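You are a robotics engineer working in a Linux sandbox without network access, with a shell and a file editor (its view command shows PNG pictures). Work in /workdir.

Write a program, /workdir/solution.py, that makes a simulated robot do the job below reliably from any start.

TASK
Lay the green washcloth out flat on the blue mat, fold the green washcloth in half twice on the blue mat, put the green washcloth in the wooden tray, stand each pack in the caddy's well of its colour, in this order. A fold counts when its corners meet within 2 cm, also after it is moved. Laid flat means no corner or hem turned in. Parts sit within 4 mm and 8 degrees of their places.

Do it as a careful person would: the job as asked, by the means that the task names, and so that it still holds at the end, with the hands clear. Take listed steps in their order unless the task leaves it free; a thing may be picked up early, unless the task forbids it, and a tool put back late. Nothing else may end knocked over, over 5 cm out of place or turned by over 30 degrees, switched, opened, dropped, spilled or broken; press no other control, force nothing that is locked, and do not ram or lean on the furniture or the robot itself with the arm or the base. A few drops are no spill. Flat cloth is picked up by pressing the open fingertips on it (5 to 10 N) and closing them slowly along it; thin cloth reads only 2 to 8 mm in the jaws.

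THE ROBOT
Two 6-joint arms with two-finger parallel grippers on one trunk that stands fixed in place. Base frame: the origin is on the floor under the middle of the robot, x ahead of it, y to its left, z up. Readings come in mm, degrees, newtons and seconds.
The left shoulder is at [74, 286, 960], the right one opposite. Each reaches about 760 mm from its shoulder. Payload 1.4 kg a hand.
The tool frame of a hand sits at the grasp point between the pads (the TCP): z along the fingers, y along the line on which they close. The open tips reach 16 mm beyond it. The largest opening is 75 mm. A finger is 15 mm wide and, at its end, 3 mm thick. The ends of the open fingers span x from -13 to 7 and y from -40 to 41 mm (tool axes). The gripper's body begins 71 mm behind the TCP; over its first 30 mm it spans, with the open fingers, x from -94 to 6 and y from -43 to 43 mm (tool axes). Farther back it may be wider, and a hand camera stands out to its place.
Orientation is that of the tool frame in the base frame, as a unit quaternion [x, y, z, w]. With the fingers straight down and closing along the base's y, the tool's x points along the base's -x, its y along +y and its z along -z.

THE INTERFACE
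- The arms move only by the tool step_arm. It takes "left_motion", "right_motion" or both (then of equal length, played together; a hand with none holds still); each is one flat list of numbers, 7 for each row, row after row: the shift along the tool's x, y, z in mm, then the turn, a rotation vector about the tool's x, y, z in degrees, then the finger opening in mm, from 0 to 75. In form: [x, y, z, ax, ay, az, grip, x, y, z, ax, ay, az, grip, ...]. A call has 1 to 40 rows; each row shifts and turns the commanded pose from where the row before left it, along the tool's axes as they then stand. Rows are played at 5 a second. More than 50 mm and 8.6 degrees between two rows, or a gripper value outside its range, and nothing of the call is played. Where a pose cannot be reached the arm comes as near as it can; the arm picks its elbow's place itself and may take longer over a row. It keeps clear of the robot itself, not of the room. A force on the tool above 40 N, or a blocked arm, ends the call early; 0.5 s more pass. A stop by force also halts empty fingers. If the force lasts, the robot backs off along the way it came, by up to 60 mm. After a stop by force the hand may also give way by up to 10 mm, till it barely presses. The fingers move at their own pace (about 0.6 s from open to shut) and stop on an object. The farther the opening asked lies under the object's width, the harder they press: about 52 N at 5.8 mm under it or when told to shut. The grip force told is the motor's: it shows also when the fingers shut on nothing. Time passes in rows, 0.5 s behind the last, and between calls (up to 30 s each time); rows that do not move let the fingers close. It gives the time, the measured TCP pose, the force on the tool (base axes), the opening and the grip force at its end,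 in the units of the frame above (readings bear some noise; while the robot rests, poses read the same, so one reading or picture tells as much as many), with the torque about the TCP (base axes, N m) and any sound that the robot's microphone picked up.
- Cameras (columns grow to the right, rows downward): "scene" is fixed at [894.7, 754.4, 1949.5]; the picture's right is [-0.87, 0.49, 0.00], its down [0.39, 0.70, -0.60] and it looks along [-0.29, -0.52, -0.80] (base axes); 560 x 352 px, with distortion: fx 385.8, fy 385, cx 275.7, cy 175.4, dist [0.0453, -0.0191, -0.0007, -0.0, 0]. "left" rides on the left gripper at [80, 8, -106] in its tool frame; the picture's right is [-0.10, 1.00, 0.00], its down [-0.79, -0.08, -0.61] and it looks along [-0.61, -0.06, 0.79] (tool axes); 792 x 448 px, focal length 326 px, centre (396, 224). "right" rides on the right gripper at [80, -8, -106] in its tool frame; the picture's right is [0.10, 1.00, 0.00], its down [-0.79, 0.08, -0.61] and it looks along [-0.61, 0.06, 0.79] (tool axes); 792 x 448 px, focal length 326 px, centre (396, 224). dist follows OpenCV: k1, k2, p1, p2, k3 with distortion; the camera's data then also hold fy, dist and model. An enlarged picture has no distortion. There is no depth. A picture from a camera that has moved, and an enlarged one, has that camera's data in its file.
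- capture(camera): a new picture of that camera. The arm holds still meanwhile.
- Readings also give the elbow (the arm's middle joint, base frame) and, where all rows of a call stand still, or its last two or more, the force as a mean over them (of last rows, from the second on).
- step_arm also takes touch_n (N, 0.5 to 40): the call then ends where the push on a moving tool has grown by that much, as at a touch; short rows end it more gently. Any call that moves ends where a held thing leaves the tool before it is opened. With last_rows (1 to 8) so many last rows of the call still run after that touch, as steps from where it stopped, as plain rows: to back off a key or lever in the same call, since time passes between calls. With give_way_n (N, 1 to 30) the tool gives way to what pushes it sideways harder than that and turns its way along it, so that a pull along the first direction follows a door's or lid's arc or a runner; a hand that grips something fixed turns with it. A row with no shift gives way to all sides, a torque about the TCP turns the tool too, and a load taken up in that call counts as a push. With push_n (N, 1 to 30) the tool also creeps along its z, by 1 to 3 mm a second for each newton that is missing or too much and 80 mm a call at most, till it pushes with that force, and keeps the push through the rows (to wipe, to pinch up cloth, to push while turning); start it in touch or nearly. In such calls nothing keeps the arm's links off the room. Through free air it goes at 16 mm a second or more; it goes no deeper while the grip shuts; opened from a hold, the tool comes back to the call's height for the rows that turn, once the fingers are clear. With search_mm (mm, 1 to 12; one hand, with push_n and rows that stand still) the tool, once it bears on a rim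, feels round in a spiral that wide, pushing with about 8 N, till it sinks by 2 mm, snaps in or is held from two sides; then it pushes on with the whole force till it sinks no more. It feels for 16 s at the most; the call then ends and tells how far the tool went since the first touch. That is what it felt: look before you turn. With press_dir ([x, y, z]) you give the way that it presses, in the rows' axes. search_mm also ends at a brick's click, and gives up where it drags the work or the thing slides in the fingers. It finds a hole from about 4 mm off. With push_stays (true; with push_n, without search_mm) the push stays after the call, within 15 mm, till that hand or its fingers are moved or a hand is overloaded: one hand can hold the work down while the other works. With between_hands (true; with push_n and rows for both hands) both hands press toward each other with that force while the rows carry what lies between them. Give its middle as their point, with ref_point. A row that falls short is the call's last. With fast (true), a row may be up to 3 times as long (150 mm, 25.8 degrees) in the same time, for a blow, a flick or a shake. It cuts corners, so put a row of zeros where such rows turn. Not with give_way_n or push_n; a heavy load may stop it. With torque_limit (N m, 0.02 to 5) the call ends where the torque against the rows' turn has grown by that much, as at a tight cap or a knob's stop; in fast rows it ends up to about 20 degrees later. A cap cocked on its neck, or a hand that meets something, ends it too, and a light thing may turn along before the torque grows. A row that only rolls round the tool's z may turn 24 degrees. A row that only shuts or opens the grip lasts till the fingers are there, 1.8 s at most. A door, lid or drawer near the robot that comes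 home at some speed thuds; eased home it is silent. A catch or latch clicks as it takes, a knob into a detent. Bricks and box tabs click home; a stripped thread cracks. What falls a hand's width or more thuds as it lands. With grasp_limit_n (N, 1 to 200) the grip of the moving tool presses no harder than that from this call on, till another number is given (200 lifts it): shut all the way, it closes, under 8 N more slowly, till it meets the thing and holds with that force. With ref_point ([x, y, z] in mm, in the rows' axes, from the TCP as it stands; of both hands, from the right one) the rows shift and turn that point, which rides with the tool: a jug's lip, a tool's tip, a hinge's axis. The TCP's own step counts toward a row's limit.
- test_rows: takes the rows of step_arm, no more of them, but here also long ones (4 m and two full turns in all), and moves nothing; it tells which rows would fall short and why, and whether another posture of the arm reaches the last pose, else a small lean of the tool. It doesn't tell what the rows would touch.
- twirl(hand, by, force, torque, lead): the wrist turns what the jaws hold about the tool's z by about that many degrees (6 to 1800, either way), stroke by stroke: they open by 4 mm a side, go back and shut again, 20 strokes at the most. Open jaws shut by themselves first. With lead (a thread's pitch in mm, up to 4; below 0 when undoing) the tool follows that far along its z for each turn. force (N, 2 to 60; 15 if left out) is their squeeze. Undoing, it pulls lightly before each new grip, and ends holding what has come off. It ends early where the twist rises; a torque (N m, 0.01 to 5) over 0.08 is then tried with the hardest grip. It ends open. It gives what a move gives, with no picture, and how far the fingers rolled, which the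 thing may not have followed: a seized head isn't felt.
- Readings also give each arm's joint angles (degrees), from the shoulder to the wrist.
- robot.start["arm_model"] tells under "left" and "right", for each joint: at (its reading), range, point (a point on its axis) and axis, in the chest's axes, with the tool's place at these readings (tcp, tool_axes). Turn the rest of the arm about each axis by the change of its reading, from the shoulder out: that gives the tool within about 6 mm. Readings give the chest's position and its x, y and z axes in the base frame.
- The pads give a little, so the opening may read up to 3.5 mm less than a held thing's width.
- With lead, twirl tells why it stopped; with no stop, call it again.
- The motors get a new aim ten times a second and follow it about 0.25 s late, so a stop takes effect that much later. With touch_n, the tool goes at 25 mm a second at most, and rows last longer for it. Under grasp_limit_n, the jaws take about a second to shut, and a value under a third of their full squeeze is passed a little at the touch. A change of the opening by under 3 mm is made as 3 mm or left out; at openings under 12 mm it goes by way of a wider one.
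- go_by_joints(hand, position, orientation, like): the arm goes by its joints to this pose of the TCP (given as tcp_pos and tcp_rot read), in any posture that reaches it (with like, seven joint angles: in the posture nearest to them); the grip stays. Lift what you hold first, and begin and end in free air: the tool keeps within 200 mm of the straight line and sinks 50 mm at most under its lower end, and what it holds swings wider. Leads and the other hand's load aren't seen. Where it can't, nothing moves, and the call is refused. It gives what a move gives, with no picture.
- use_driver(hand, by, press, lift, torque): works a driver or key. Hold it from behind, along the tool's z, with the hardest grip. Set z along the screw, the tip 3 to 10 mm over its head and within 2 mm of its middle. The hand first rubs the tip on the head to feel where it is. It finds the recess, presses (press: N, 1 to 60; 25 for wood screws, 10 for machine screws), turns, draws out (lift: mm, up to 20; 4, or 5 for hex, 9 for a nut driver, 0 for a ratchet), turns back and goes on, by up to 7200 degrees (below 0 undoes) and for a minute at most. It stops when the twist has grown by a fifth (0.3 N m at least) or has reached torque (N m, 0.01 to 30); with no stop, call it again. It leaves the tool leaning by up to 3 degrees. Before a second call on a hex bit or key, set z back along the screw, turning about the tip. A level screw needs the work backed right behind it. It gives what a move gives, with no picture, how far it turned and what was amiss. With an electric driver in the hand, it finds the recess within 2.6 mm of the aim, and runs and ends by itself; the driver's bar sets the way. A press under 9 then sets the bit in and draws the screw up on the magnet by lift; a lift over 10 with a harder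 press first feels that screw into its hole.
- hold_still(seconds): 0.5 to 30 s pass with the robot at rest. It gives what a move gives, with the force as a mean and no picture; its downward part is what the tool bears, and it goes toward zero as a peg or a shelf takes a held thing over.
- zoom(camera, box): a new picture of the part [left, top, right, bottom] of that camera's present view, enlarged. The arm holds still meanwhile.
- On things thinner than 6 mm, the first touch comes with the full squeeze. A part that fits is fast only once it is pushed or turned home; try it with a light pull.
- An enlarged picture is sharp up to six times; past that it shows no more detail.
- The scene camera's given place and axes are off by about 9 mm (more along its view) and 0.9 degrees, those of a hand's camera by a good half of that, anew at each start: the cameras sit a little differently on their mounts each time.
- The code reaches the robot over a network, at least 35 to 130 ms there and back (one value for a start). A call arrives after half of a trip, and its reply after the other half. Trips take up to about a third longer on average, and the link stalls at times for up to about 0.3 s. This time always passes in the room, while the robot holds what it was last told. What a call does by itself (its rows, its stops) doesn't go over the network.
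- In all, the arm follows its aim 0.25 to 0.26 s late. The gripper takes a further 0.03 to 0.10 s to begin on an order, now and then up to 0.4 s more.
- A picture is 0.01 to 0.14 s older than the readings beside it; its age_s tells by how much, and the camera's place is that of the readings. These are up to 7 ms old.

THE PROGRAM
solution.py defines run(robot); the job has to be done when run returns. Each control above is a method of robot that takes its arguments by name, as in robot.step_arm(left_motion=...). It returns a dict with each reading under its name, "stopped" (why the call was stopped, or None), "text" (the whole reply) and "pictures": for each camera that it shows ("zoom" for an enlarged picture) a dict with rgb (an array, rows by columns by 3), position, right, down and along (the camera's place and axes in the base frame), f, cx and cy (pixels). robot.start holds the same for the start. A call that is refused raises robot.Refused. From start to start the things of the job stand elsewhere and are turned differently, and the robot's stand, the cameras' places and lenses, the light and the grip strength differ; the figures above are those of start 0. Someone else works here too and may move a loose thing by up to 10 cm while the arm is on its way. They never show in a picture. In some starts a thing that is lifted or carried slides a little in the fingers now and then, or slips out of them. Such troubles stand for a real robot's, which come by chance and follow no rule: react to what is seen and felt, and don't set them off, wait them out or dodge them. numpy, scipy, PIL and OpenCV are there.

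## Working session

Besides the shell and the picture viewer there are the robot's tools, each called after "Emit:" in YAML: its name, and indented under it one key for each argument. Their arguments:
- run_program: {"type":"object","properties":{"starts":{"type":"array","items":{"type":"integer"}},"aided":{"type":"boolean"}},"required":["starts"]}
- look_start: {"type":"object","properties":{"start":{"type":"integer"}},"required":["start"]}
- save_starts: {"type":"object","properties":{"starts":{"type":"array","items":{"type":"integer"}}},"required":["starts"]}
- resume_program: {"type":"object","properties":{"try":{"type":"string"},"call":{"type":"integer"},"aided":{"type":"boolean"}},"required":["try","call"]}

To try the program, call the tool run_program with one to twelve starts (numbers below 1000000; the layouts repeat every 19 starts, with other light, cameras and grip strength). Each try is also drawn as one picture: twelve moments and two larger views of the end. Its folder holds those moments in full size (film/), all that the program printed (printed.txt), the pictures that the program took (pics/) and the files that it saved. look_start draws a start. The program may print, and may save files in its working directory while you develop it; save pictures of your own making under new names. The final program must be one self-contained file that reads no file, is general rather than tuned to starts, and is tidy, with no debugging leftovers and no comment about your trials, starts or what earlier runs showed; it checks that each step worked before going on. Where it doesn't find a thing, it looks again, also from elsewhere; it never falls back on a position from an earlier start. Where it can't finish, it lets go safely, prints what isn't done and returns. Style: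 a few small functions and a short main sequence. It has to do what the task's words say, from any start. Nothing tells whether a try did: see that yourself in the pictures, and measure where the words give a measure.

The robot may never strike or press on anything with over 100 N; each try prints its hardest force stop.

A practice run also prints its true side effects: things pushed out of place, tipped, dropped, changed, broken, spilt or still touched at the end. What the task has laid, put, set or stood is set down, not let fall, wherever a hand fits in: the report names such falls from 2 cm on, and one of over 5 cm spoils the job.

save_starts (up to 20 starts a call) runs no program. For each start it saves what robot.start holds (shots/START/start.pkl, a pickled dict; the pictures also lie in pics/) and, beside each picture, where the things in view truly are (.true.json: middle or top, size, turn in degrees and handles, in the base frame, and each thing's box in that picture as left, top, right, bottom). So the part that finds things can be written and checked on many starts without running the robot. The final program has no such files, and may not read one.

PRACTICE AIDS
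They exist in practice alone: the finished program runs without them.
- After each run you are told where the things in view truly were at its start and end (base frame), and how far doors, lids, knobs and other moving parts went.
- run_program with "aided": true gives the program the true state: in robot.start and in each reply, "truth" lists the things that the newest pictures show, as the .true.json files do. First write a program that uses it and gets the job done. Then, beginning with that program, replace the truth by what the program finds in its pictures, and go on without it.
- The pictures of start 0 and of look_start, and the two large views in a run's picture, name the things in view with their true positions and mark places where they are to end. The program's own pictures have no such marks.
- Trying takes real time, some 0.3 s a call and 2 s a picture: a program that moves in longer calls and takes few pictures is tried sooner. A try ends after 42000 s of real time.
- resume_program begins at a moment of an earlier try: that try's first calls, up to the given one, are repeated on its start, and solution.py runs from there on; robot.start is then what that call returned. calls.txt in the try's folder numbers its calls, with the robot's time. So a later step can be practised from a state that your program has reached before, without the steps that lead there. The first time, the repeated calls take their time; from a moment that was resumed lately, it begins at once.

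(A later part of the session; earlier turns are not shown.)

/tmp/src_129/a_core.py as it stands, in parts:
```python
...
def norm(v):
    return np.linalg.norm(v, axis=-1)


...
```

Emit:
run_program:
  starts: [1005,1006,1007,1008,1009,1010,1011,1012,1013,1014]

```text
start 1005: the program ran to its end; ended at 682 s after 396 calls; force stops 0; side effects: none; picture: runs/129_start1005/film.png
truly, at the start (base frame, mm): green washcloth middle [439.0, 270.0, 754.0], its own corners [[523.0, 257.0, 750.0], [484.0, 188.0, 744.0], [343.0, 147.0, 743.0], [364.0, 400.0, 743.0]], 54% lying open; blue mat top [528.0, -100.0, 741.0], turned -90.0 degrees; towel basket top [761.0, 214.0, 745.0], turned -120.0 degrees; baby shampoo bottle middle [407.0, -476.0, 795.0], turned 48.0 degrees; hair rinse bottle middle [475.0, -429.0, 790.0], turned -8.0 degrees; curl spray can middle [423.0, -338.0, 792.0], turned 132.0 degrees; hair butter jar middle [352.0, -406.0, 767.0], turned -1.0 degrees; scalp oil bottle middle [318.0, -312.0, 775.0], turned 162.0 degrees; hair foam bottle middle [349.0, -549.0, 782.0], turned -160.0 degrees; white hair wash caddy middle [588.0, -410.0, 755.0], turned -90.0 degrees
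truly, at the end (base frame, mm): green washcloth middle [759.0, 207.0, 764.0], its own corners [[682.0, 193.0, 748.0], [706.0, 179.0, 748.0], [679.0, 199.0, 758.0], [678.0, 204.0, 749.0]], 23% lying open; blue mat top [528.0, -100.0, 741.0], turned -90.0 degrees; towel basket top [761.0, 214.0, 745.0], turned -120.0 degrees; baby shampoo bottle middle [627.0, -345.0, 800.0], turned 69.0 degrees; hair rinse bottle middle [628.0, -409.0, 795.0], turned 28.0 degrees; curl spray can middle [627.0, -474.0, 797.0], turned 91.0 degrees; hair butter jar middle [560.0, -346.0, 772.0], turned 14.0 degrees; scalp oil bottle middle [560.0, -411.0, 780.0], turned 152.0 degrees; hair foam bottle middle [560.0, -473.0, 787.0], turned -139.0 degrees; yellow toddler t-shirt middle [547.0, 541.0, 760.0], its own corners (two of the hem, then the upper outer ends) [[502.0, 563.0, 741.0], [534.0, 559.0, 742.0], [485.0, 572.0, 743.0], [577.0, 488.0, 741.0]], the middle of its top edge [554.0, 611.0, 742.0], 28% lying open; white hair wash caddy middle [588.0, -410.0, 755.0], turned -90.0 degrees
All done.

start 1006: the program ran to its end; ended at 698 s after 412 calls; force stops 0; side effects: none; picture: runs/129_start1006/film.png
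truly, at the start (base frame, mm): green washcloth middle [349.0, 243.0, 754.0], its own corners [[433.0, 261.0, 766.0], [428.0, 175.0, 743.0], [377.0, 130.0, 743.0], [231.0, 311.0, 744.0]], 47% lying open; blue mat top [428.0, -100.0, 741.0], turned -90.0 degrees; towel basket top [598.0, 247.0, 745.0], turned -113.0 degrees; baby shampoo bottle middle [372.0, -420.0, 795.0], turned 155.0 degrees; hair rinse bottle middle [237.0, -586.0, 790.0], turned -12.0 degrees; curl spray can middle [313.0, -499.0, 792.0], turned -105.0 degrees; hair butter jar middle [329.0, -562.0, 767.0], turned -162.0 degrees; scalp oil bottle middle [235.0, -483.0, 775.0], turned 154.0 degrees; hair foam bottle middle [271.0, -359.0, 782.0], turned 49.0 degrees; white hair wash caddy middle [488.0, -410.0, 755.0], turned -90.0 degrees; wooden tray middle [598.0, 247.0, 760.0], turned -113.0 degrees
truly, at the end (base frame, mm): green washcloth middle [601.0, 254.0, 759.0], its own corners [[528.0, 221.0, 754.0], [520.0, 231.0, 749.0], [520.0, 216.0, 765.0], [517.0, 224.0, 756.0]], 26% lying open; blue mat top [428.0, -100.0, 741.0], turned -90.0 degrees; towel basket top [598.0, 247.0, 745.0], turned -113.0 degrees; baby shampoo bottle middle [528.0, -345.0, 800.0], turned 168.0 degrees; hair rinse bottle middle [528.0, -411.0, 795.0], turned 16.0 degrees; curl spray can middle [528.0, -474.0, 797.0], turned -89.0 degrees; hair butter jar middle [460.0, -347.0, 772.0], turned -126.0 degrees; scalp oil bottle middle [462.0, -410.0, 780.0], turned -176.0 degrees; hair foam bottle middle [461.0, -475.0, 787.0], turned 42.0 degrees; white hair wash caddy middle [488.0, -410.0, 755.0], turned -90.0 degrees; yellow toddler t-shirt middle [447.0, 542.0, 760.0], its own corners (two of the hem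, then the upper outer ends) [[402.0, 563.0, 741.0], [434.0, 559.0, 742.0], [385.0, 572.0, 743.0], [477.0, 488.0, 741.0]], the middle of its top edge [454.0, 611.0, 742.0], 28% lying open; wooden tray middle [598.0, 247.0, 760.0], turned -113.0 degrees
All done.

start 1007: the program ran to its end; ended at 752 s after 449 calls; force stops 0; side effects: none; picture: runs/129_start1007/film.png
truly, at the start (base frame, mm): green washcloth middle [509.0, 242.0, 756.0], its own corners [[581.0, 235.0, 762.0], [576.0, 175.0, 744.0], [522.0, 122.0, 750.0], [416.0, 325.0, 744.0]], 42% lying open; blue mat top [578.0, -100.0, 741.0], turned -90.0 degrees; towel basket top [782.0, 207.0, 745.0], turned -103.0 degrees; baby shampoo bottle middle [371.0, -461.0, 795.0], turned 174.0 degrees; hair rinse bottle middle [669.0, -570.0, 790.0], turned -144.0 degrees; curl spray can middle [480.0, -338.0, 792.0], turned 32.0 degrees; hair butter jar middle [407.0, -554.0, 767.0], turned -141.0 degrees; scalp oil bottle middle [413.0, -333.0, 775.0], turned -147.0 degrees; hair foam bottle middle [460.0, -412.0, 782.0], turned -41.0 degrees
truly, at the end (base frame, mm): green washcloth middle [772.0, 208.0, 761.0], its own corners [[695.0, 176.0, 753.0], [703.0, 174.0, 748.0], [692.0, 176.0, 764.0], [693.0, 175.0, 758.0]], 25% lying open; blue mat top [578.0, -100.0, 741.0], turned -90.0 degrees; towel basket top [782.0, 207.0, 745.0], turned -103.0 degrees; baby shampoo bottle middle [678.0, -346.0, 800.0], turned -163.0 degrees; hair rinse bottle middle [677.0, -409.0, 795.0], turned -131.0 degrees; curl spray can middle [679.0, -475.0, 797.0], turned 22.0 degrees; hair butter jar middle [609.0, -346.0, 772.0], turned -110.0 degrees; scalp oil bottle middle [611.0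, -411.0, 780.0], turned -153.0 degrees; hair foam bottle middle [609.0, -473.0, 787.0], turned -44.0 degrees; yellow toddler t-shirt middle [597.0, 541.0, 760.0], its own corners (two of the hem, then the upper outer ends) [[552.0, 563.0, 741.0], [584.0, 559.0, 742.0], [535.0, 572.0, 743.0], [627.0, 488.0, 741.0]], the middle of its top edge [604.0, 611.0, 742.0], 28% lying open; white hair wash caddy middle [638.0, -410.0, 755.0], turned -90.0 degrees
All done.

start 1008: the program ran to its end; ended at 673 s after 374 calls; force stops 0; side effects: none; picture: runs/129_start1008/film.png
truly, at the start (base frame, mm): green washcloth middle [315.0, 285.0, 755.0], its own corners [[396.0, 279.0, 746.0], [376.0, 213.0, 746.0], [237.0, 152.0, 743.0], [226.0, 402.0, 743.0]], 51% lying open; blue mat top [428.0, -50.0, 741.0], turned -90.0 degrees; towel basket top [619.0, 265.0, 745.0], turned -101.0 degrees; baby shampoo bottle middle [342.0, -408.0, 795.0], turned 54.0 degrees; hair rinse bottle middle [486.0, -530.0, 790.0], turned -167.0 degrees; curl spray can middle [360.0, -256.0, 792.0], turned 46.0 degrees; hair butter jar middle [401.0, -521.0, 767.0], turned -141.0 degrees; scalp oil bottle middle [380.0, -339.0, 775.0], turned 165.0 degrees; hair foam bottle middle [241.0, -537.0, 782.0], turned -132.0 degrees; white hair wash caddy middle [488.0, -360.0, 755.0], turned -90.0 degrees; wooden tray middle [619.0, 265.0, 760.0], turned -101.0 degrees
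truly, at the end (base frame, mm): green washcloth middle [619.0, 264.0, 760.0], its own corners [[548.0, 224.0, 754.0], [547.0, 226.0, 748.0], [542.0, 222.0, 766.0], [537.0, 227.0, 758.0]], 26% lying open; blue mat top [428.0, -50.0, 741.0], turned -90.0 degrees; towel basket top [619.0, 265.0, 745.0], turned -101.0 degrees; baby shampoo bottle middle [528.0, -296.0, 800.0], turned 74.0 degrees; hair rinse bottle middle [529.0, -360.0, 795.0], turned -147.0 degrees; curl spray can middle [527.0, -423.0, 797.0], turned 24.0 degrees; hair butter jar middle [459.0, -297.0, 772.0], turned -109.0 degrees; scalp oil bottle middle [461.0, -360.0, 780.0], turned 163.0 degrees; hair foam bottle middle [459.0, -424.0, 787.0], turned -67.0 degrees; white hair wash caddy middle [488.0, -360.0, 755.0], turned -90.0 degrees; yellow toddler t-shirt middle [447.0, 592.0, 760.0], its own corners (two of the hem, then the upper outer ends) [[402.0, 613.0, 741.0], [434.0, 609.0, 742.0], [385.0, 622.0, 743.0], [477.0, 538.0, 741.0]], the middle of its top edge [454.0, 661.0, 742.0], 28% lying open; wooden tray middle [619.0, 265.0, 760.0], turned -101.0 degrees
All done.

start 1009: the program ran to its end; ended at 704 s after 417 calls; force stops 0; side effects: none; picture: runs/129_start1009/film.png
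truly, at the start (base frame, mm): green washcloth middle [422.0, 358.0, 755.0], its own corners [[505.0, 358.0, 766.0], [487.0, 278.0, 743.0], [434.0, 238.0, 747.0], [320.0, 450.0, 744.0]], 46% lying open; blue mat top [528.0, 0.0, 741.0], turned -90.0 degrees; towel basket top [683.0, 336.0, 745.0], turned -78.0 degrees; baby shampoo bottle middle [330.0, -239.0, 795.0], turned -164.0 degrees; hair rinse bottle middle [466.0, -233.0, 790.0], turned -85.0 degrees; curl spray can middle [370.0, -309.0, 792.0], turned 108.0 degrees; hair butter jar middle [373.0, -406.0, 767.0], turned -84.0 degrees; scalp oil bottle middle [338.0, -469.0, 775.0], turned -60.0 degrees; hair foam bottle middle [399.0, -234.0, 782.0], turned 21.0 degrees; white hair wash caddy middle [588.0, -310.0, 755.0], turned -90.0 degrees
truly, at the end (base frame, mm): green washcloth middle [685.0, 337.0, 760.0], its own corners [[610.0, 379.0, 754.0], [611.0, 376.0, 748.0], [610.0, 377.0, 766.0], [610.0, 384.0, 759.0]], 25% lying open; blue mat top [528.0, 0.0, 741.0], turned -90.0 degrees; towel basket top [683.0, 336.0, 745.0], turned -78.0 degrees; baby shampoo bottle middle [627.0, -245.0, 800.0], turned 172.0 degrees; hair rinse bottle middle [627.0, -312.0, 795.0], turned -125.0 degrees; curl spray can middle [629.0, -374.0, 797.0], turned 86.0 degrees; hair butter jar middle [559.0, -246.0, 772.0], turned -59.0 degrees; scalp oil bottle middle [560.0, -311.0, 780.0], turned -30.0 degrees; hair foam bottle middle [560.0, -375.0, 787.0], turned 2.0 degrees; white hair wash caddy middle [588.0, -310.0, 755.0], turned -90.0 degrees; yellow toddler t-shirt middle [547.0, 641.0, 760.0], its own corners (two of the hem, then the upper outer ends) [[502.0, 663.0, 741.0], [534.0, 659.0, 742.0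], [485.0, 672.0, 743.0], [577.0, 588.0, 741.0]], the middle of its top edge [554.0, 711.0, 742.0], 28% lying open
All done.

start 1010: the program ran to its end; ended at 741 s after 446 calls; force stops 0; side effects: none; picture: runs/129_start1010/film.png
truly, at the start (base frame, mm): green washcloth middle [453.0, 415.0, 755.0], its own corners [[533.0, 416.0, 765.0], [523.0, 341.0, 743.0], [454.0, 293.0, 743.0], [347.0, 500.0, 744.0]], 46% lying open; blue mat top [528.0, 50.0, 741.0], turned -90.0 degrees; towel basket top [742.0, 369.0, 745.0], turned -102.0 degrees; baby shampoo bottle middle [441.0, -255.0, 795.0], turned -49.0 degrees; hair rinse bottle middle [472.0, -399.0, 790.0], turned 119.0 degrees; curl spray can middle [412.0, -330.0, 792.0], turned 169.0 degrees; hair butter jar middle [332.0, -356.0, 767.0], turned -20.0 degrees; scalp oil bottle middle [394.0, -392.0, 775.0], turned -177.0 degrees; hair foam bottle middle [351.0, -229.0, 782.0], turned 165.0 degrees
truly, at the end (base frame, mm): green washcloth middle [742.0, 363.0, 761.0], its own corners [[668.0, 330.0, 756.0], [670.0, 336.0, 748.0], [664.0, 329.0, 769.0], [661.0, 334.0, 759.0]], 25% lying open; blue mat top [528.0, 50.0, 741.0], turned -90.0 degrees; towel basket top [742.0, 369.0, 745.0], turned -102.0 degrees; baby shampoo bottle middle [627.0, -196.0, 800.0], turned -61.0 degrees; hair rinse bottle middle [629.0, -261.0, 795.0], turned 106.0 degrees; curl spray can middle [628.0, -325.0, 797.0], turned 172.0 degrees; hair butter jar middle [559.0, -196.0, 772.0], turned 3.0 degrees; scalp oil bottle middle [559.0, -261.0, 780.0], turned -158.0 degrees; hair foam bottle middle [560.0, -326.0, 787.0], turned 149.0 degrees; white hair wash caddy middle [588.0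, -260.0, 755.0], turned -90.0 degrees
All done.

start 1011: the program ran to its end; ended at 3034 s after 1551 calls; force stops 0; side effects: none; picture: runs/129_start1011/film.png
truly, at the start (base frame, mm): green washcloth middle [311.0, 382.0, 754.0], its own corners [[390.0, 372.0, 749.0], [376.0, 309.0, 745.0], [231.0, 248.0, 743.0], [214.0, 500.0, 743.0]], 53% lying open; blue mat top [428.0, 0.0, 741.0], turned -90.0 degrees; towel basket top [646.0, 323.0, 745.0], turned -84.0 degrees; baby shampoo bottle middle [354.0, -324.0, 795.0], turned 28.0 degrees; hair rinse bottle middle [363.0, -250.0, 790.0], turned 83.0 degrees; curl spray can middle [242.0, -270.0, 792.0], turned 23.0 degrees; hair butter jar middle [413.0, -450.0, 767.0], turned 179.0 degrees; scalp oil bottle middle [248.0, -325.0, 775.0], turned -3.0 degrees; hair foam bottle middle [249.0, -433.0, 782.0], turned 61.0 degrees; white hair wash caddy middle [488.0, -310.0, 755.0], turned -90.0 degrees; wooden tray middle [646.0, 323.0, 760.0], turned -84.0 degrees
truly, at the end (base frame, mm): green washcloth middle [650.0, 324.0, 762.0], its own corners [[586.0, 381.0, 754.0], [580.0, 371.0, 756.0], [579.0, 373.0, 766.0], [588.0, 377.0, 748.0]], 25% lying open; blue mat top [428.0, 0.0, 741.0], turned -90.0 degrees; towel basket top [646.0, 323.0, 745.0], turned -84.0 degrees; baby shampoo bottle middle [528.0, -247.0, 800.0], turned 39.0 degrees; hair rinse bottle middle [528.0, -310.0, 795.0], turned 57.0 degrees; curl spray can middle [529.0, -375.0, 797.0], turned -25.0 degrees; hair butter jar middle [460.0, -246.0, 772.0], turned -90.0 degrees; scalp oil bottle middle [460.0, -311.0, 780.0], turned 31.0 degrees; hair foam bottle middle [459.0, -373.0, 787.0], turned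 72.0 degrees; white hair wash caddy middle [488.0, -310.0, 755.0], turned -90.0 degrees; yellow toddler t-shirt middle [447.0, 642.0, 760.0], its own corners (two of the hem, then the upper outer ends) [[402.0, 663.0, 741.0], [434.0, 659.0, 742.0], [385.0, 672.0, 743.0], [477.0, 588.0, 741.0]], the middle of its top edge [454.0, 711.0, 742.0], 28% lying open; wooden tray middle [646.0, 323.0, 760.0], turned -84.0 degrees
All done.

start 1012: the program ran to its end; ended at 638 s after 375 calls; force stops 0; side effects: none; picture: runs/129_start1012/film.png
truly, at the start (base frame, mm): green washcloth middle [347.0, 355.0, 755.0], its own corners [[431.0, 358.0, 761.0], [414.0, 282.0, 744.0], [351.0, 233.0, 745.0], [243.0, 442.0, 744.0]], 46% lying open; blue mat top [428.0, 0.0, 741.0], turned -90.0 degrees; towel basket top [630.0, 315.0, 745.0], turned -112.0 degrees; baby shampoo bottle middle [328.0, -262.0, 795.0], turned 88.0 degrees; hair rinse bottle middle [387.0, -245.0, 790.0], turned 95.0 degrees; curl spray can middle [277.0, -410.0, 792.0], turned 131.0 degrees; hair butter jar middle [345.0, -460.0, 767.0], turned 32.0 degrees; scalp oil bottle middle [348.0, -337.0, 775.0], turned 148.0 degrees; hair foam bottle middle [256.0, -484.0, 782.0], turned -149.0 degrees; white hair wash caddy middle [488.0, -310.0, 755.0], turned -90.0 degrees; wooden tray middle [630.0, 315.0, 760.0], turned -112.0 degrees
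truly, at the end (base frame, mm): green washcloth middle [639.0, 315.0, 758.0], its own corners [[554.0, 290.0, 753.0], [565.0, 289.0, 748.0], [556.0, 295.0, 766.0], [554.0, 288.0, 760.0]], 25% lying open; blue mat top [428.0, 0.0, 741.0], turned -90.0 degrees; towel basket top [630.0, 315.0, 745.0], turned -112.0 degrees; baby shampoo bottle middle [527.0, -245.0, 800.0], turned 117.0 degrees; hair rinse bottle middle [529.0, -309.0, 795.0], turned 84.0 degrees; curl spray can middle [528.0, -373.0, 797.0], turned 149.0 degrees; hair butter jar middle [460.0, -245.0, 772.0], turned 84.0 degrees; scalp oil bottle middle [460.0, -309.0, 780.0], turned 153.0 degrees; hair foam bottle middle [460.0, -374.0, 787.0], turned -58.0 degrees; white hair wash caddy middle [488.0, -310.0, 755.0], turned -90.0 degrees; yellow toddler t-shirt middle [447.0, 642.0, 760.0], its own corners (two of the hem, then the upper outer ends) [[402.0, 663.0, 741.0], [434.0, 659.0, 742.0], [385.0, 672.0, 743.0], [477.0, 588.0, 741.0]], the middle of its top edge [454.0, 711.0, 742.0], 28% lying open; wooden tray middle [630.0, 315.0, 760.0], turned -112.0 degrees
All done.

start 1013: the program ran to its end; ended at 822 s after 466 calls; force stops 0; side effects: none; picture: runs/129_start1013/film.png
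truly, at the start (base frame, mm): green washcloth middle [443.0, 364.0, 758.0], its own corners [[514.0, 386.0, 766.0], [520.0, 307.0, 743.0], [511.0, 275.0, 747.0], [333.0, 421.0, 763.0]], 36% lying open; blue mat top [528.0, 0.0, 741.0], turned -90.0 degrees; towel basket top [672.0, 320.0, 745.0], turned -95.0 degrees; baby shampoo bottle middle [361.0, -239.0, 795.0], turned -172.0 degrees; hair rinse bottle middle [416.0, -341.0, 790.0], turned 156.0 degrees; curl spray can middle [398.0, -420.0, 792.0], turned 79.0 degrees; hair butter jar middle [459.0, -262.0, 767.0], turned -33.0 degrees; scalp oil bottle middle [352.0, -480.0, 775.0], turned -24.0 degrees; hair foam bottle middle [563.0, -464.0, 782.0], turned -120.0 degrees; white hair wash caddy middle [588.0, -310.0, 755.0], turned -90.0 degrees
truly, at the end (base frame, mm): green washcloth middle [675.0, 316.0, 759.0], its own corners [[608.0, 271.0, 748.0], [610.0, 258.0, 772.0], [600.0, 267.0, 764.0], [611.0, 267.0, 756.0]], 26% lying open; blue mat top [528.0, 0.0, 741.0], turned -90.0 degrees; towel basket top [672.0, 320.0, 745.0], turned -95.0 degrees; baby shampoo bottle middle [629.0, -245.0, 800.0], turned -178.0 degrees; hair rinse bottle middle [629.0, -309.0, 795.0], turned 162.0 degrees; curl spray can middle [629.0, -375.0, 797.0], turned 91.0 degrees; hair butter jar middle [561.0, -246.0, 772.0], turned -34.0 degrees; scalp oil bottle middle [559.0, -310.0, 780.0], turned 37.0 degrees; hair foam bottle middle [559.0, -375.0, 787.0], turned -125.0 degrees; white hair wash caddy middle [588.0, -310.0, 755.0], turned -90.0 degrees; yellow toddler t-shirt middle [547.0, 641.0, 760.0], its own corners (two of the hem, then the upper outer ends) [[502.0, 663.0, 741.0], [534.0, 659.0, 742.0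], [485.0, 672.0, 743.0], [577.0, 588.0, 741.0]], the middle of its top edge [554.0, 711.0, 742.0], 28% lying open
All done.

start 1014: the program ran to its end; ended at 849 s after 534 calls; force stops 0; side effects: none; picture: runs/129_start1014/film.png
truly, at the start (base frame, mm): green washcloth middle [468.0, 354.0, 755.0], its own corners [[539.0, 348.0, 761.0], [537.0, 283.0, 745.0], [476.0, 233.0, 745.0], [353.0, 431.0, 745.0]], 45% lying open; blue mat top [528.0, 0.0, 741.0], turned -90.0 degrees; towel basket top [681.0, 336.0, 745.0], turned -76.0 degrees; baby shampoo bottle middle [350.0, -275.0, 795.0], turned -99.0 degrees; hair rinse bottle middle [361.0, -427.0, 790.0], turned 9.0 degrees; curl spray can middle [450.0, -422.0, 792.0], turned 77.0 degrees; hair butter jar middle [446.0, -221.0, 767.0], turned -83.0 degrees; scalp oil bottle middle [453.0, -281.0, 775.0], turned 92.0 degrees; hair foam bottle middle [588.0, -463.0, 782.0], turned 94.0 degrees; white hair wash caddy middle [588.0, -310.0, 755.0], turned -90.0 degrees; wooden tray middle [681.0, 336.0, 760.0], turned -76.0 degrees
truly, at the end (base frame, mm): green washcloth middle [683.0, 332.0, 761.0], its own corners [[614.0, 380.0, 754.0], [621.0, 386.0, 748.0], [613.0, 380.0, 765.0], [611.0, 381.0, 759.0]], 24% lying open; blue mat top [528.0, 0.0, 741.0], turned -90.0 degrees; towel basket top [681.0, 336.0, 745.0], turned -76.0 degrees; baby shampoo bottle middle [627.0, -247.0, 800.0], turned -114.0 degrees; hair rinse bottle middle [629.0, -312.0, 795.0], turned 30.0 degrees; curl spray can middle [628.0, -373.0, 797.0], turned 87.0 degrees; hair butter jar middle [559.0, -246.0, 772.0], turned -61.0 degrees; scalp oil bottle middle [560.0, -310.0, 780.0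], turned 135.0 degrees; hair foam bottle middle [559.0, -373.0, 787.0], turned 89.0 degrees; white hair wash caddy middle [588.0, -310.0, 755.0], turned -90.0 degrees; yellow toddler t-shirt middle [547.0, 641.0, 760.0], its own corners (two of the hem, then the upper outer ends) [[502.0, 663.0, 741.0], [534.0, 659.0, 742.0], [485.0, 672.0, 743.0], [577.0, 588.0, 741.0]], the middle of its top edge [554.0, 711.0, 742.0], 28% lying open
All done.
```

```bash
cd /workdir && ls runs/129_start1005 && cat > /tmp/j129.py <<'E'
import numpy as np, itertools
C={1005:[[682.0, 193.0, 748.0], [706.0, 179.0, 748.0], [679.0, 199.0, 758.0], [678.0, 204.0, 749.0]],
1006:[[528.0, 221.0, 754.0], [520.0, 231.0, 749.0], [520.0, 216.0, 765.0], [517.0, 224.0, 756.0]],
1007:[[695.0, 176.0, 753.0], [703.0, 174.0, 748.0], [692.0, 176.0, 764.0], [693.0, 175.0, 758.0]],
1008:[[548.0, 224.0, 754.0], [547.0, 226.0, 748.0], [542.0, 222.0, 766.0], [537.0, 227.0, 758.0]],
1009:[[610.0, 379.0, 754.0], [611.0, 376.0, 748.0], [610.0, 377.0, 766.0], [610.0, 384.0, 759.0]],
1010:[[668.0, 330.0, 756.0], [670.0, 336.0, 748.0], [664.0, 329.0, 769.0], [661.0, 334.0, 759.0]],
1011:[[586.0, 381.0, 754.0], [580.0, 371.0, 756.0], [579.0, 373.0, 766.0], [588.0, 377.0, 748.0]],
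1012:[[554.0, 290.0, 753.0], [565.0, 289.0, 748.0], [556.0, 295.0, 766.0], [554.0, 288.0, 760.0]],
1013:[[608.0, 271.0, 748.0], [610.0, 258.0, 772.0], [600.0, 267.0, 764.0], [611.0, 267.0, 756.0]],
1014:[[614.0, 380.0, 754.0], [621.0, 386.0, 748.0], [613.0, 380.0, 765.0], [611.0, 381.0, 759.0]]}
for k,c in C.items():
    c=np.array(c); d=c[:,None]-c[None]
    print(k,'planar %.1f'%np.linalg.norm(d[...,:2],axis=-1).max(),'3D %.1f'%np.linalg.norm(d,axis=-1).max())
E
python3 /tmp/j129.py
```

```text
calls.txt
film
film.png
pics
printed.txt
solution.py
1005 planar 37.5 3D 37.5
1006 planar 15.0 3D 21.9
1007 planar 11.2 3D 19.5
1008 planar 11.4 3D 19.1
1009 planar 8.1 3D 18.1
1010 planar 9.2 3D 22.9
1011 planar 11.7 3D 20.5
1012 planar 11.0 3D 21.0
1013 planar 13.5 3D 27.4
1014 planar 11.2 3D 19.7
```

View /workdir/runs/129_start1005/film.png

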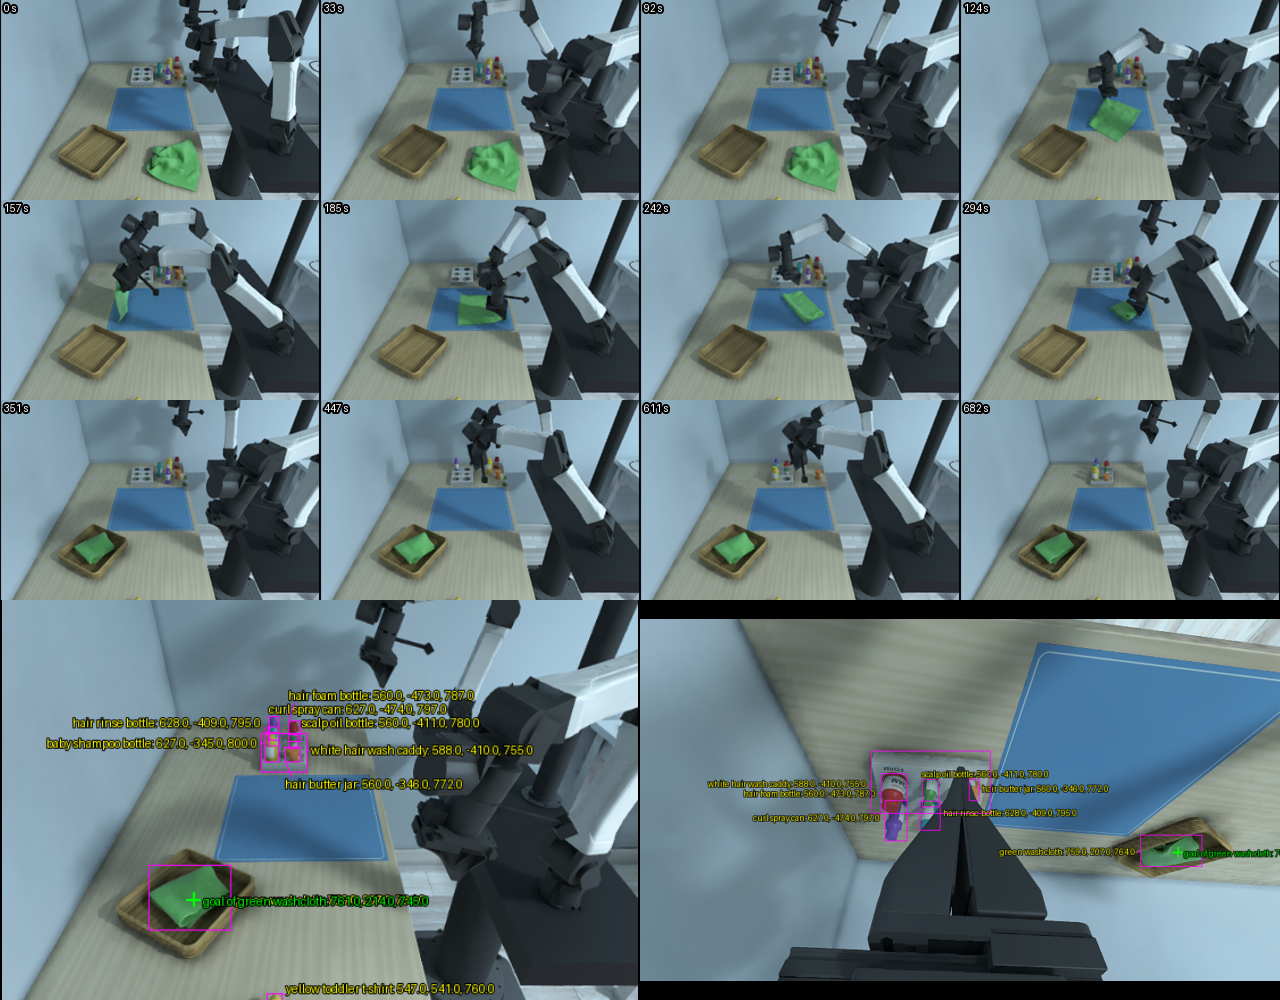

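```bash
cd /workdir; for s in 1005 1011; do echo == $s; cat runs/129_start$s/printed.txt; ls runs/129_start$s/pics | grep -c png; done; ls runs/129_start1005/pics | grep png | tr '\n' ' '; head -5 runs/129_start1005/calls.txt; sed -n 1,40p dev/mont.py; cat dev/o_gap.py | head -40
```

```text
== 1005
All done.
115
== 1011
All done.
374
000_left.png 000_right.png 000_scene.png 005_left.png 007_left.png 009_left.png 012_left.png 014_left.png 016_left.png 017_zoom.png 024_right.png 026_right.png 028_right.png 031_right.png 033_right.png 035_right.png 036_zoom.png 043_left.png 044_scene.png 048_left.png 050_left.png 068_scene.png 071_left.png 074_left.png 076_left.png 077_right.png 093_scene.png 096_left.png 098_left.png 102_left.png 103_right.png 114_left.png 116_left.png 117_right.png 119_left.png 121_right.png 126_scene.png 129_left.png 140_scene.png 142_left.png 144_left.png 149_right.png 156_right.png 159_right.png 164_scene.png 167_left.png 169_left.png 173_zoom.png 174_left.png 176_left.png 178_zoom.png 179_left.png 190_left.png 200_scene.png 203_left.png 205_left.png 207_zoom.png 212_right.png 214_right.png 216_right.png 218_right.png 221_right.png 224_right.png 236_right.png 237_zoom.png 241_right.png 242_zoom.png 248_right.png 249_zoom.png 253_right.png 254_zoom.png 263_right.png 266_right.png 276_right.png 277_zoom.png 280_right.png 281_zoom.png 287_right.png 288_zoom.png 292_right.png 293_zoom.png 298_right.png 299_zoom.png 307_right.png 310_right.png 319_right.png 320_zoom.png 324_right.png 325_zoom.png 329_right.png 330_zoom.png 339_right.png 342_right.png 350_right.png 351_zoom.png 355_right.png 357_zoom.png 365_right.png 368_right.png 379_right.png 380_zoom.png 384_right.png 385_zoom.png 391_right.png 392_zoom.png 401_right.png 404_right.png 410_right.png 411_zoom.png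 415_right.png 416_zoom.png 425_right.png 428_right.png 430_right.png 432_right.png 1 3.2 s step_arm
2 4.8 s step_arm
3 9.4 s step_arm
4 9.4 s capture
5 11.7 s step_arm
import sys, cv2, numpy as np
def mont(files, cols, out, scale=1.0, labels=None):
    ims=[cv2.imread(f) if isinstance(f,str) else f for f in files]
    ims=[cv2.resize(i,None,fx=scale,fy=scale,interpolation=cv2.INTER_AREA if scale<1 else cv2.INTER_CUBIC) for i in ims]
    h=max(i.shape[0] for i in ims); w=max(i.shape[1] for i in ims)
    rows=(len(ims)+cols-1)//cols
    o=np.zeros((rows*h,cols*w,3),np.uint8)
    for k,i in enumerate(ims):
        r,c=divmod(k,cols); o[r*h:r*h+i.shape[0],c*w:c*w+i.shape[1]]=i
        l=labels[k] if labels else (files[k] if isinstance(files[k],str) else str(k))
        cv2.putText(o,str(l)[-38:],(c*w+3,r*h+14),0,0.45,(0,255,255),1)
    cv2.imwrite(out,o)
if __name__=='__main__':
    mont(sys.argv[4:],int(sys.argv[2]),sys.argv[1],float(sys.argv[3]))
exec(open('/workdir/dev/lib.py').read())
ims=[]
for f in sorted(f for p in sys.argv[1:] for f in glob.glob('runs/'+p+'/gaps.pkl')):
  for g in pickle.load(open(f,'rb')):
    v=undump(g['view']); pad=Shape.__new__(Shape); pad.__dict__.update(g['pad']); c=pad.tip(g['across']+180); C=g['C']
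    grid=level_grid(np.array([-45.,-50]),np.array([45.,50]),0.3,0)[::-1,::-1]@turn('z',g['across']).T+at(c,TABLE+8); px=v.pixels(grid).astype(np.float32)
    im=cv2.remap(v.rgb[...,::-1].copy(),px[...,0],px[...,1],cv2.INTER_LINEAR); P=lambda p:tuple(int(x) for x in ((np.array([45,50])-(p[:2]-c)@turn('z',g['across'])[:2,:2])/0.3)[::-1])
    T=tips_near(v,c,38)
    for p in T: cv2.circle(im,P(p),2,(0,0,255),-1)
    lat=T@toward(g['across']+90); sp=max(norm(a-b) for a in C[:,:2] for b in C[:,:2]) if C is not None else 0
    if C is not None:
        for k,p in enumerate(C[np.argsort(C[:,2])]): cv2.putText(im,str(k+1),P(p),0,.4,(255,0,255),1)
    cv2.putText(im,'%s sp%.0f gap %.1f'%(f[5:].split('/')[0].replace('start',''),sp,np.ptp(lat) if len(lat) else 0),(3,15),0,.5,(0,255,255),1); ims.append(im)
n=min(5,len(ims)); ims+=[ims[0]*0]*(-len(ims)%n); cv2.imwrite('/tmp/b.png',np.vstack([np.hstack(ims[i:i+n]) for i in range(0,len(ims),n)]))
```

View /workdir/runs/129_start1011/film.png

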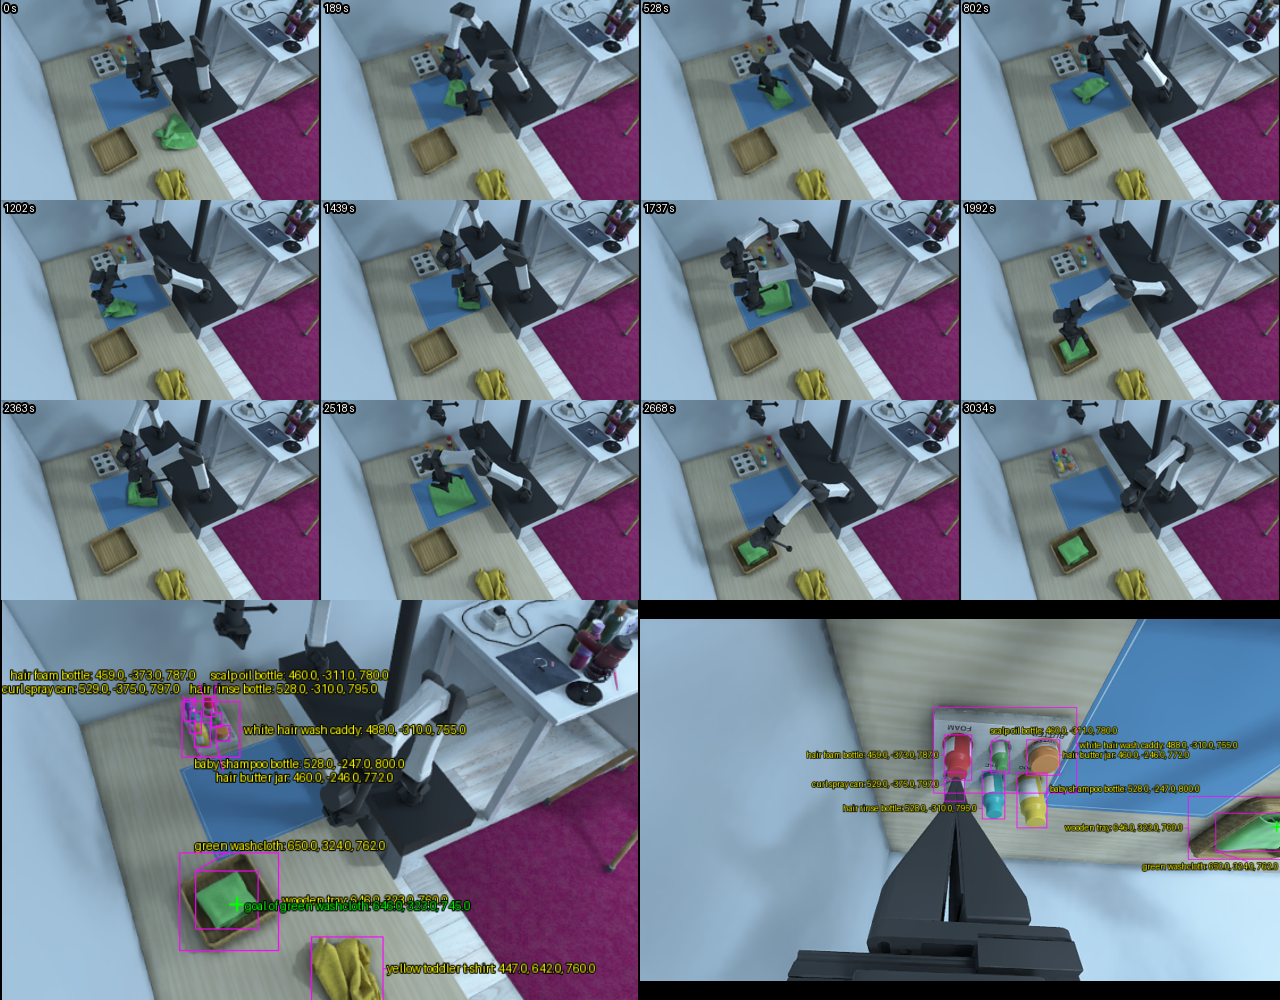

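```bash
cd /workdir && P=runs/129_start1005/pics && python3 dev/mont.py /tmp/b.png 3 0.62 $P/159_right.png $P/167_left.png $P/169_left.png $P/173_zoom.png $P/178_zoom.png $P/179_left.png $P/190_left.png $P/203_left.png $P/205_left.png $P/207_zoom.png $P/200_scene.png $P/164_scene.png
```

```text
(no output)
```

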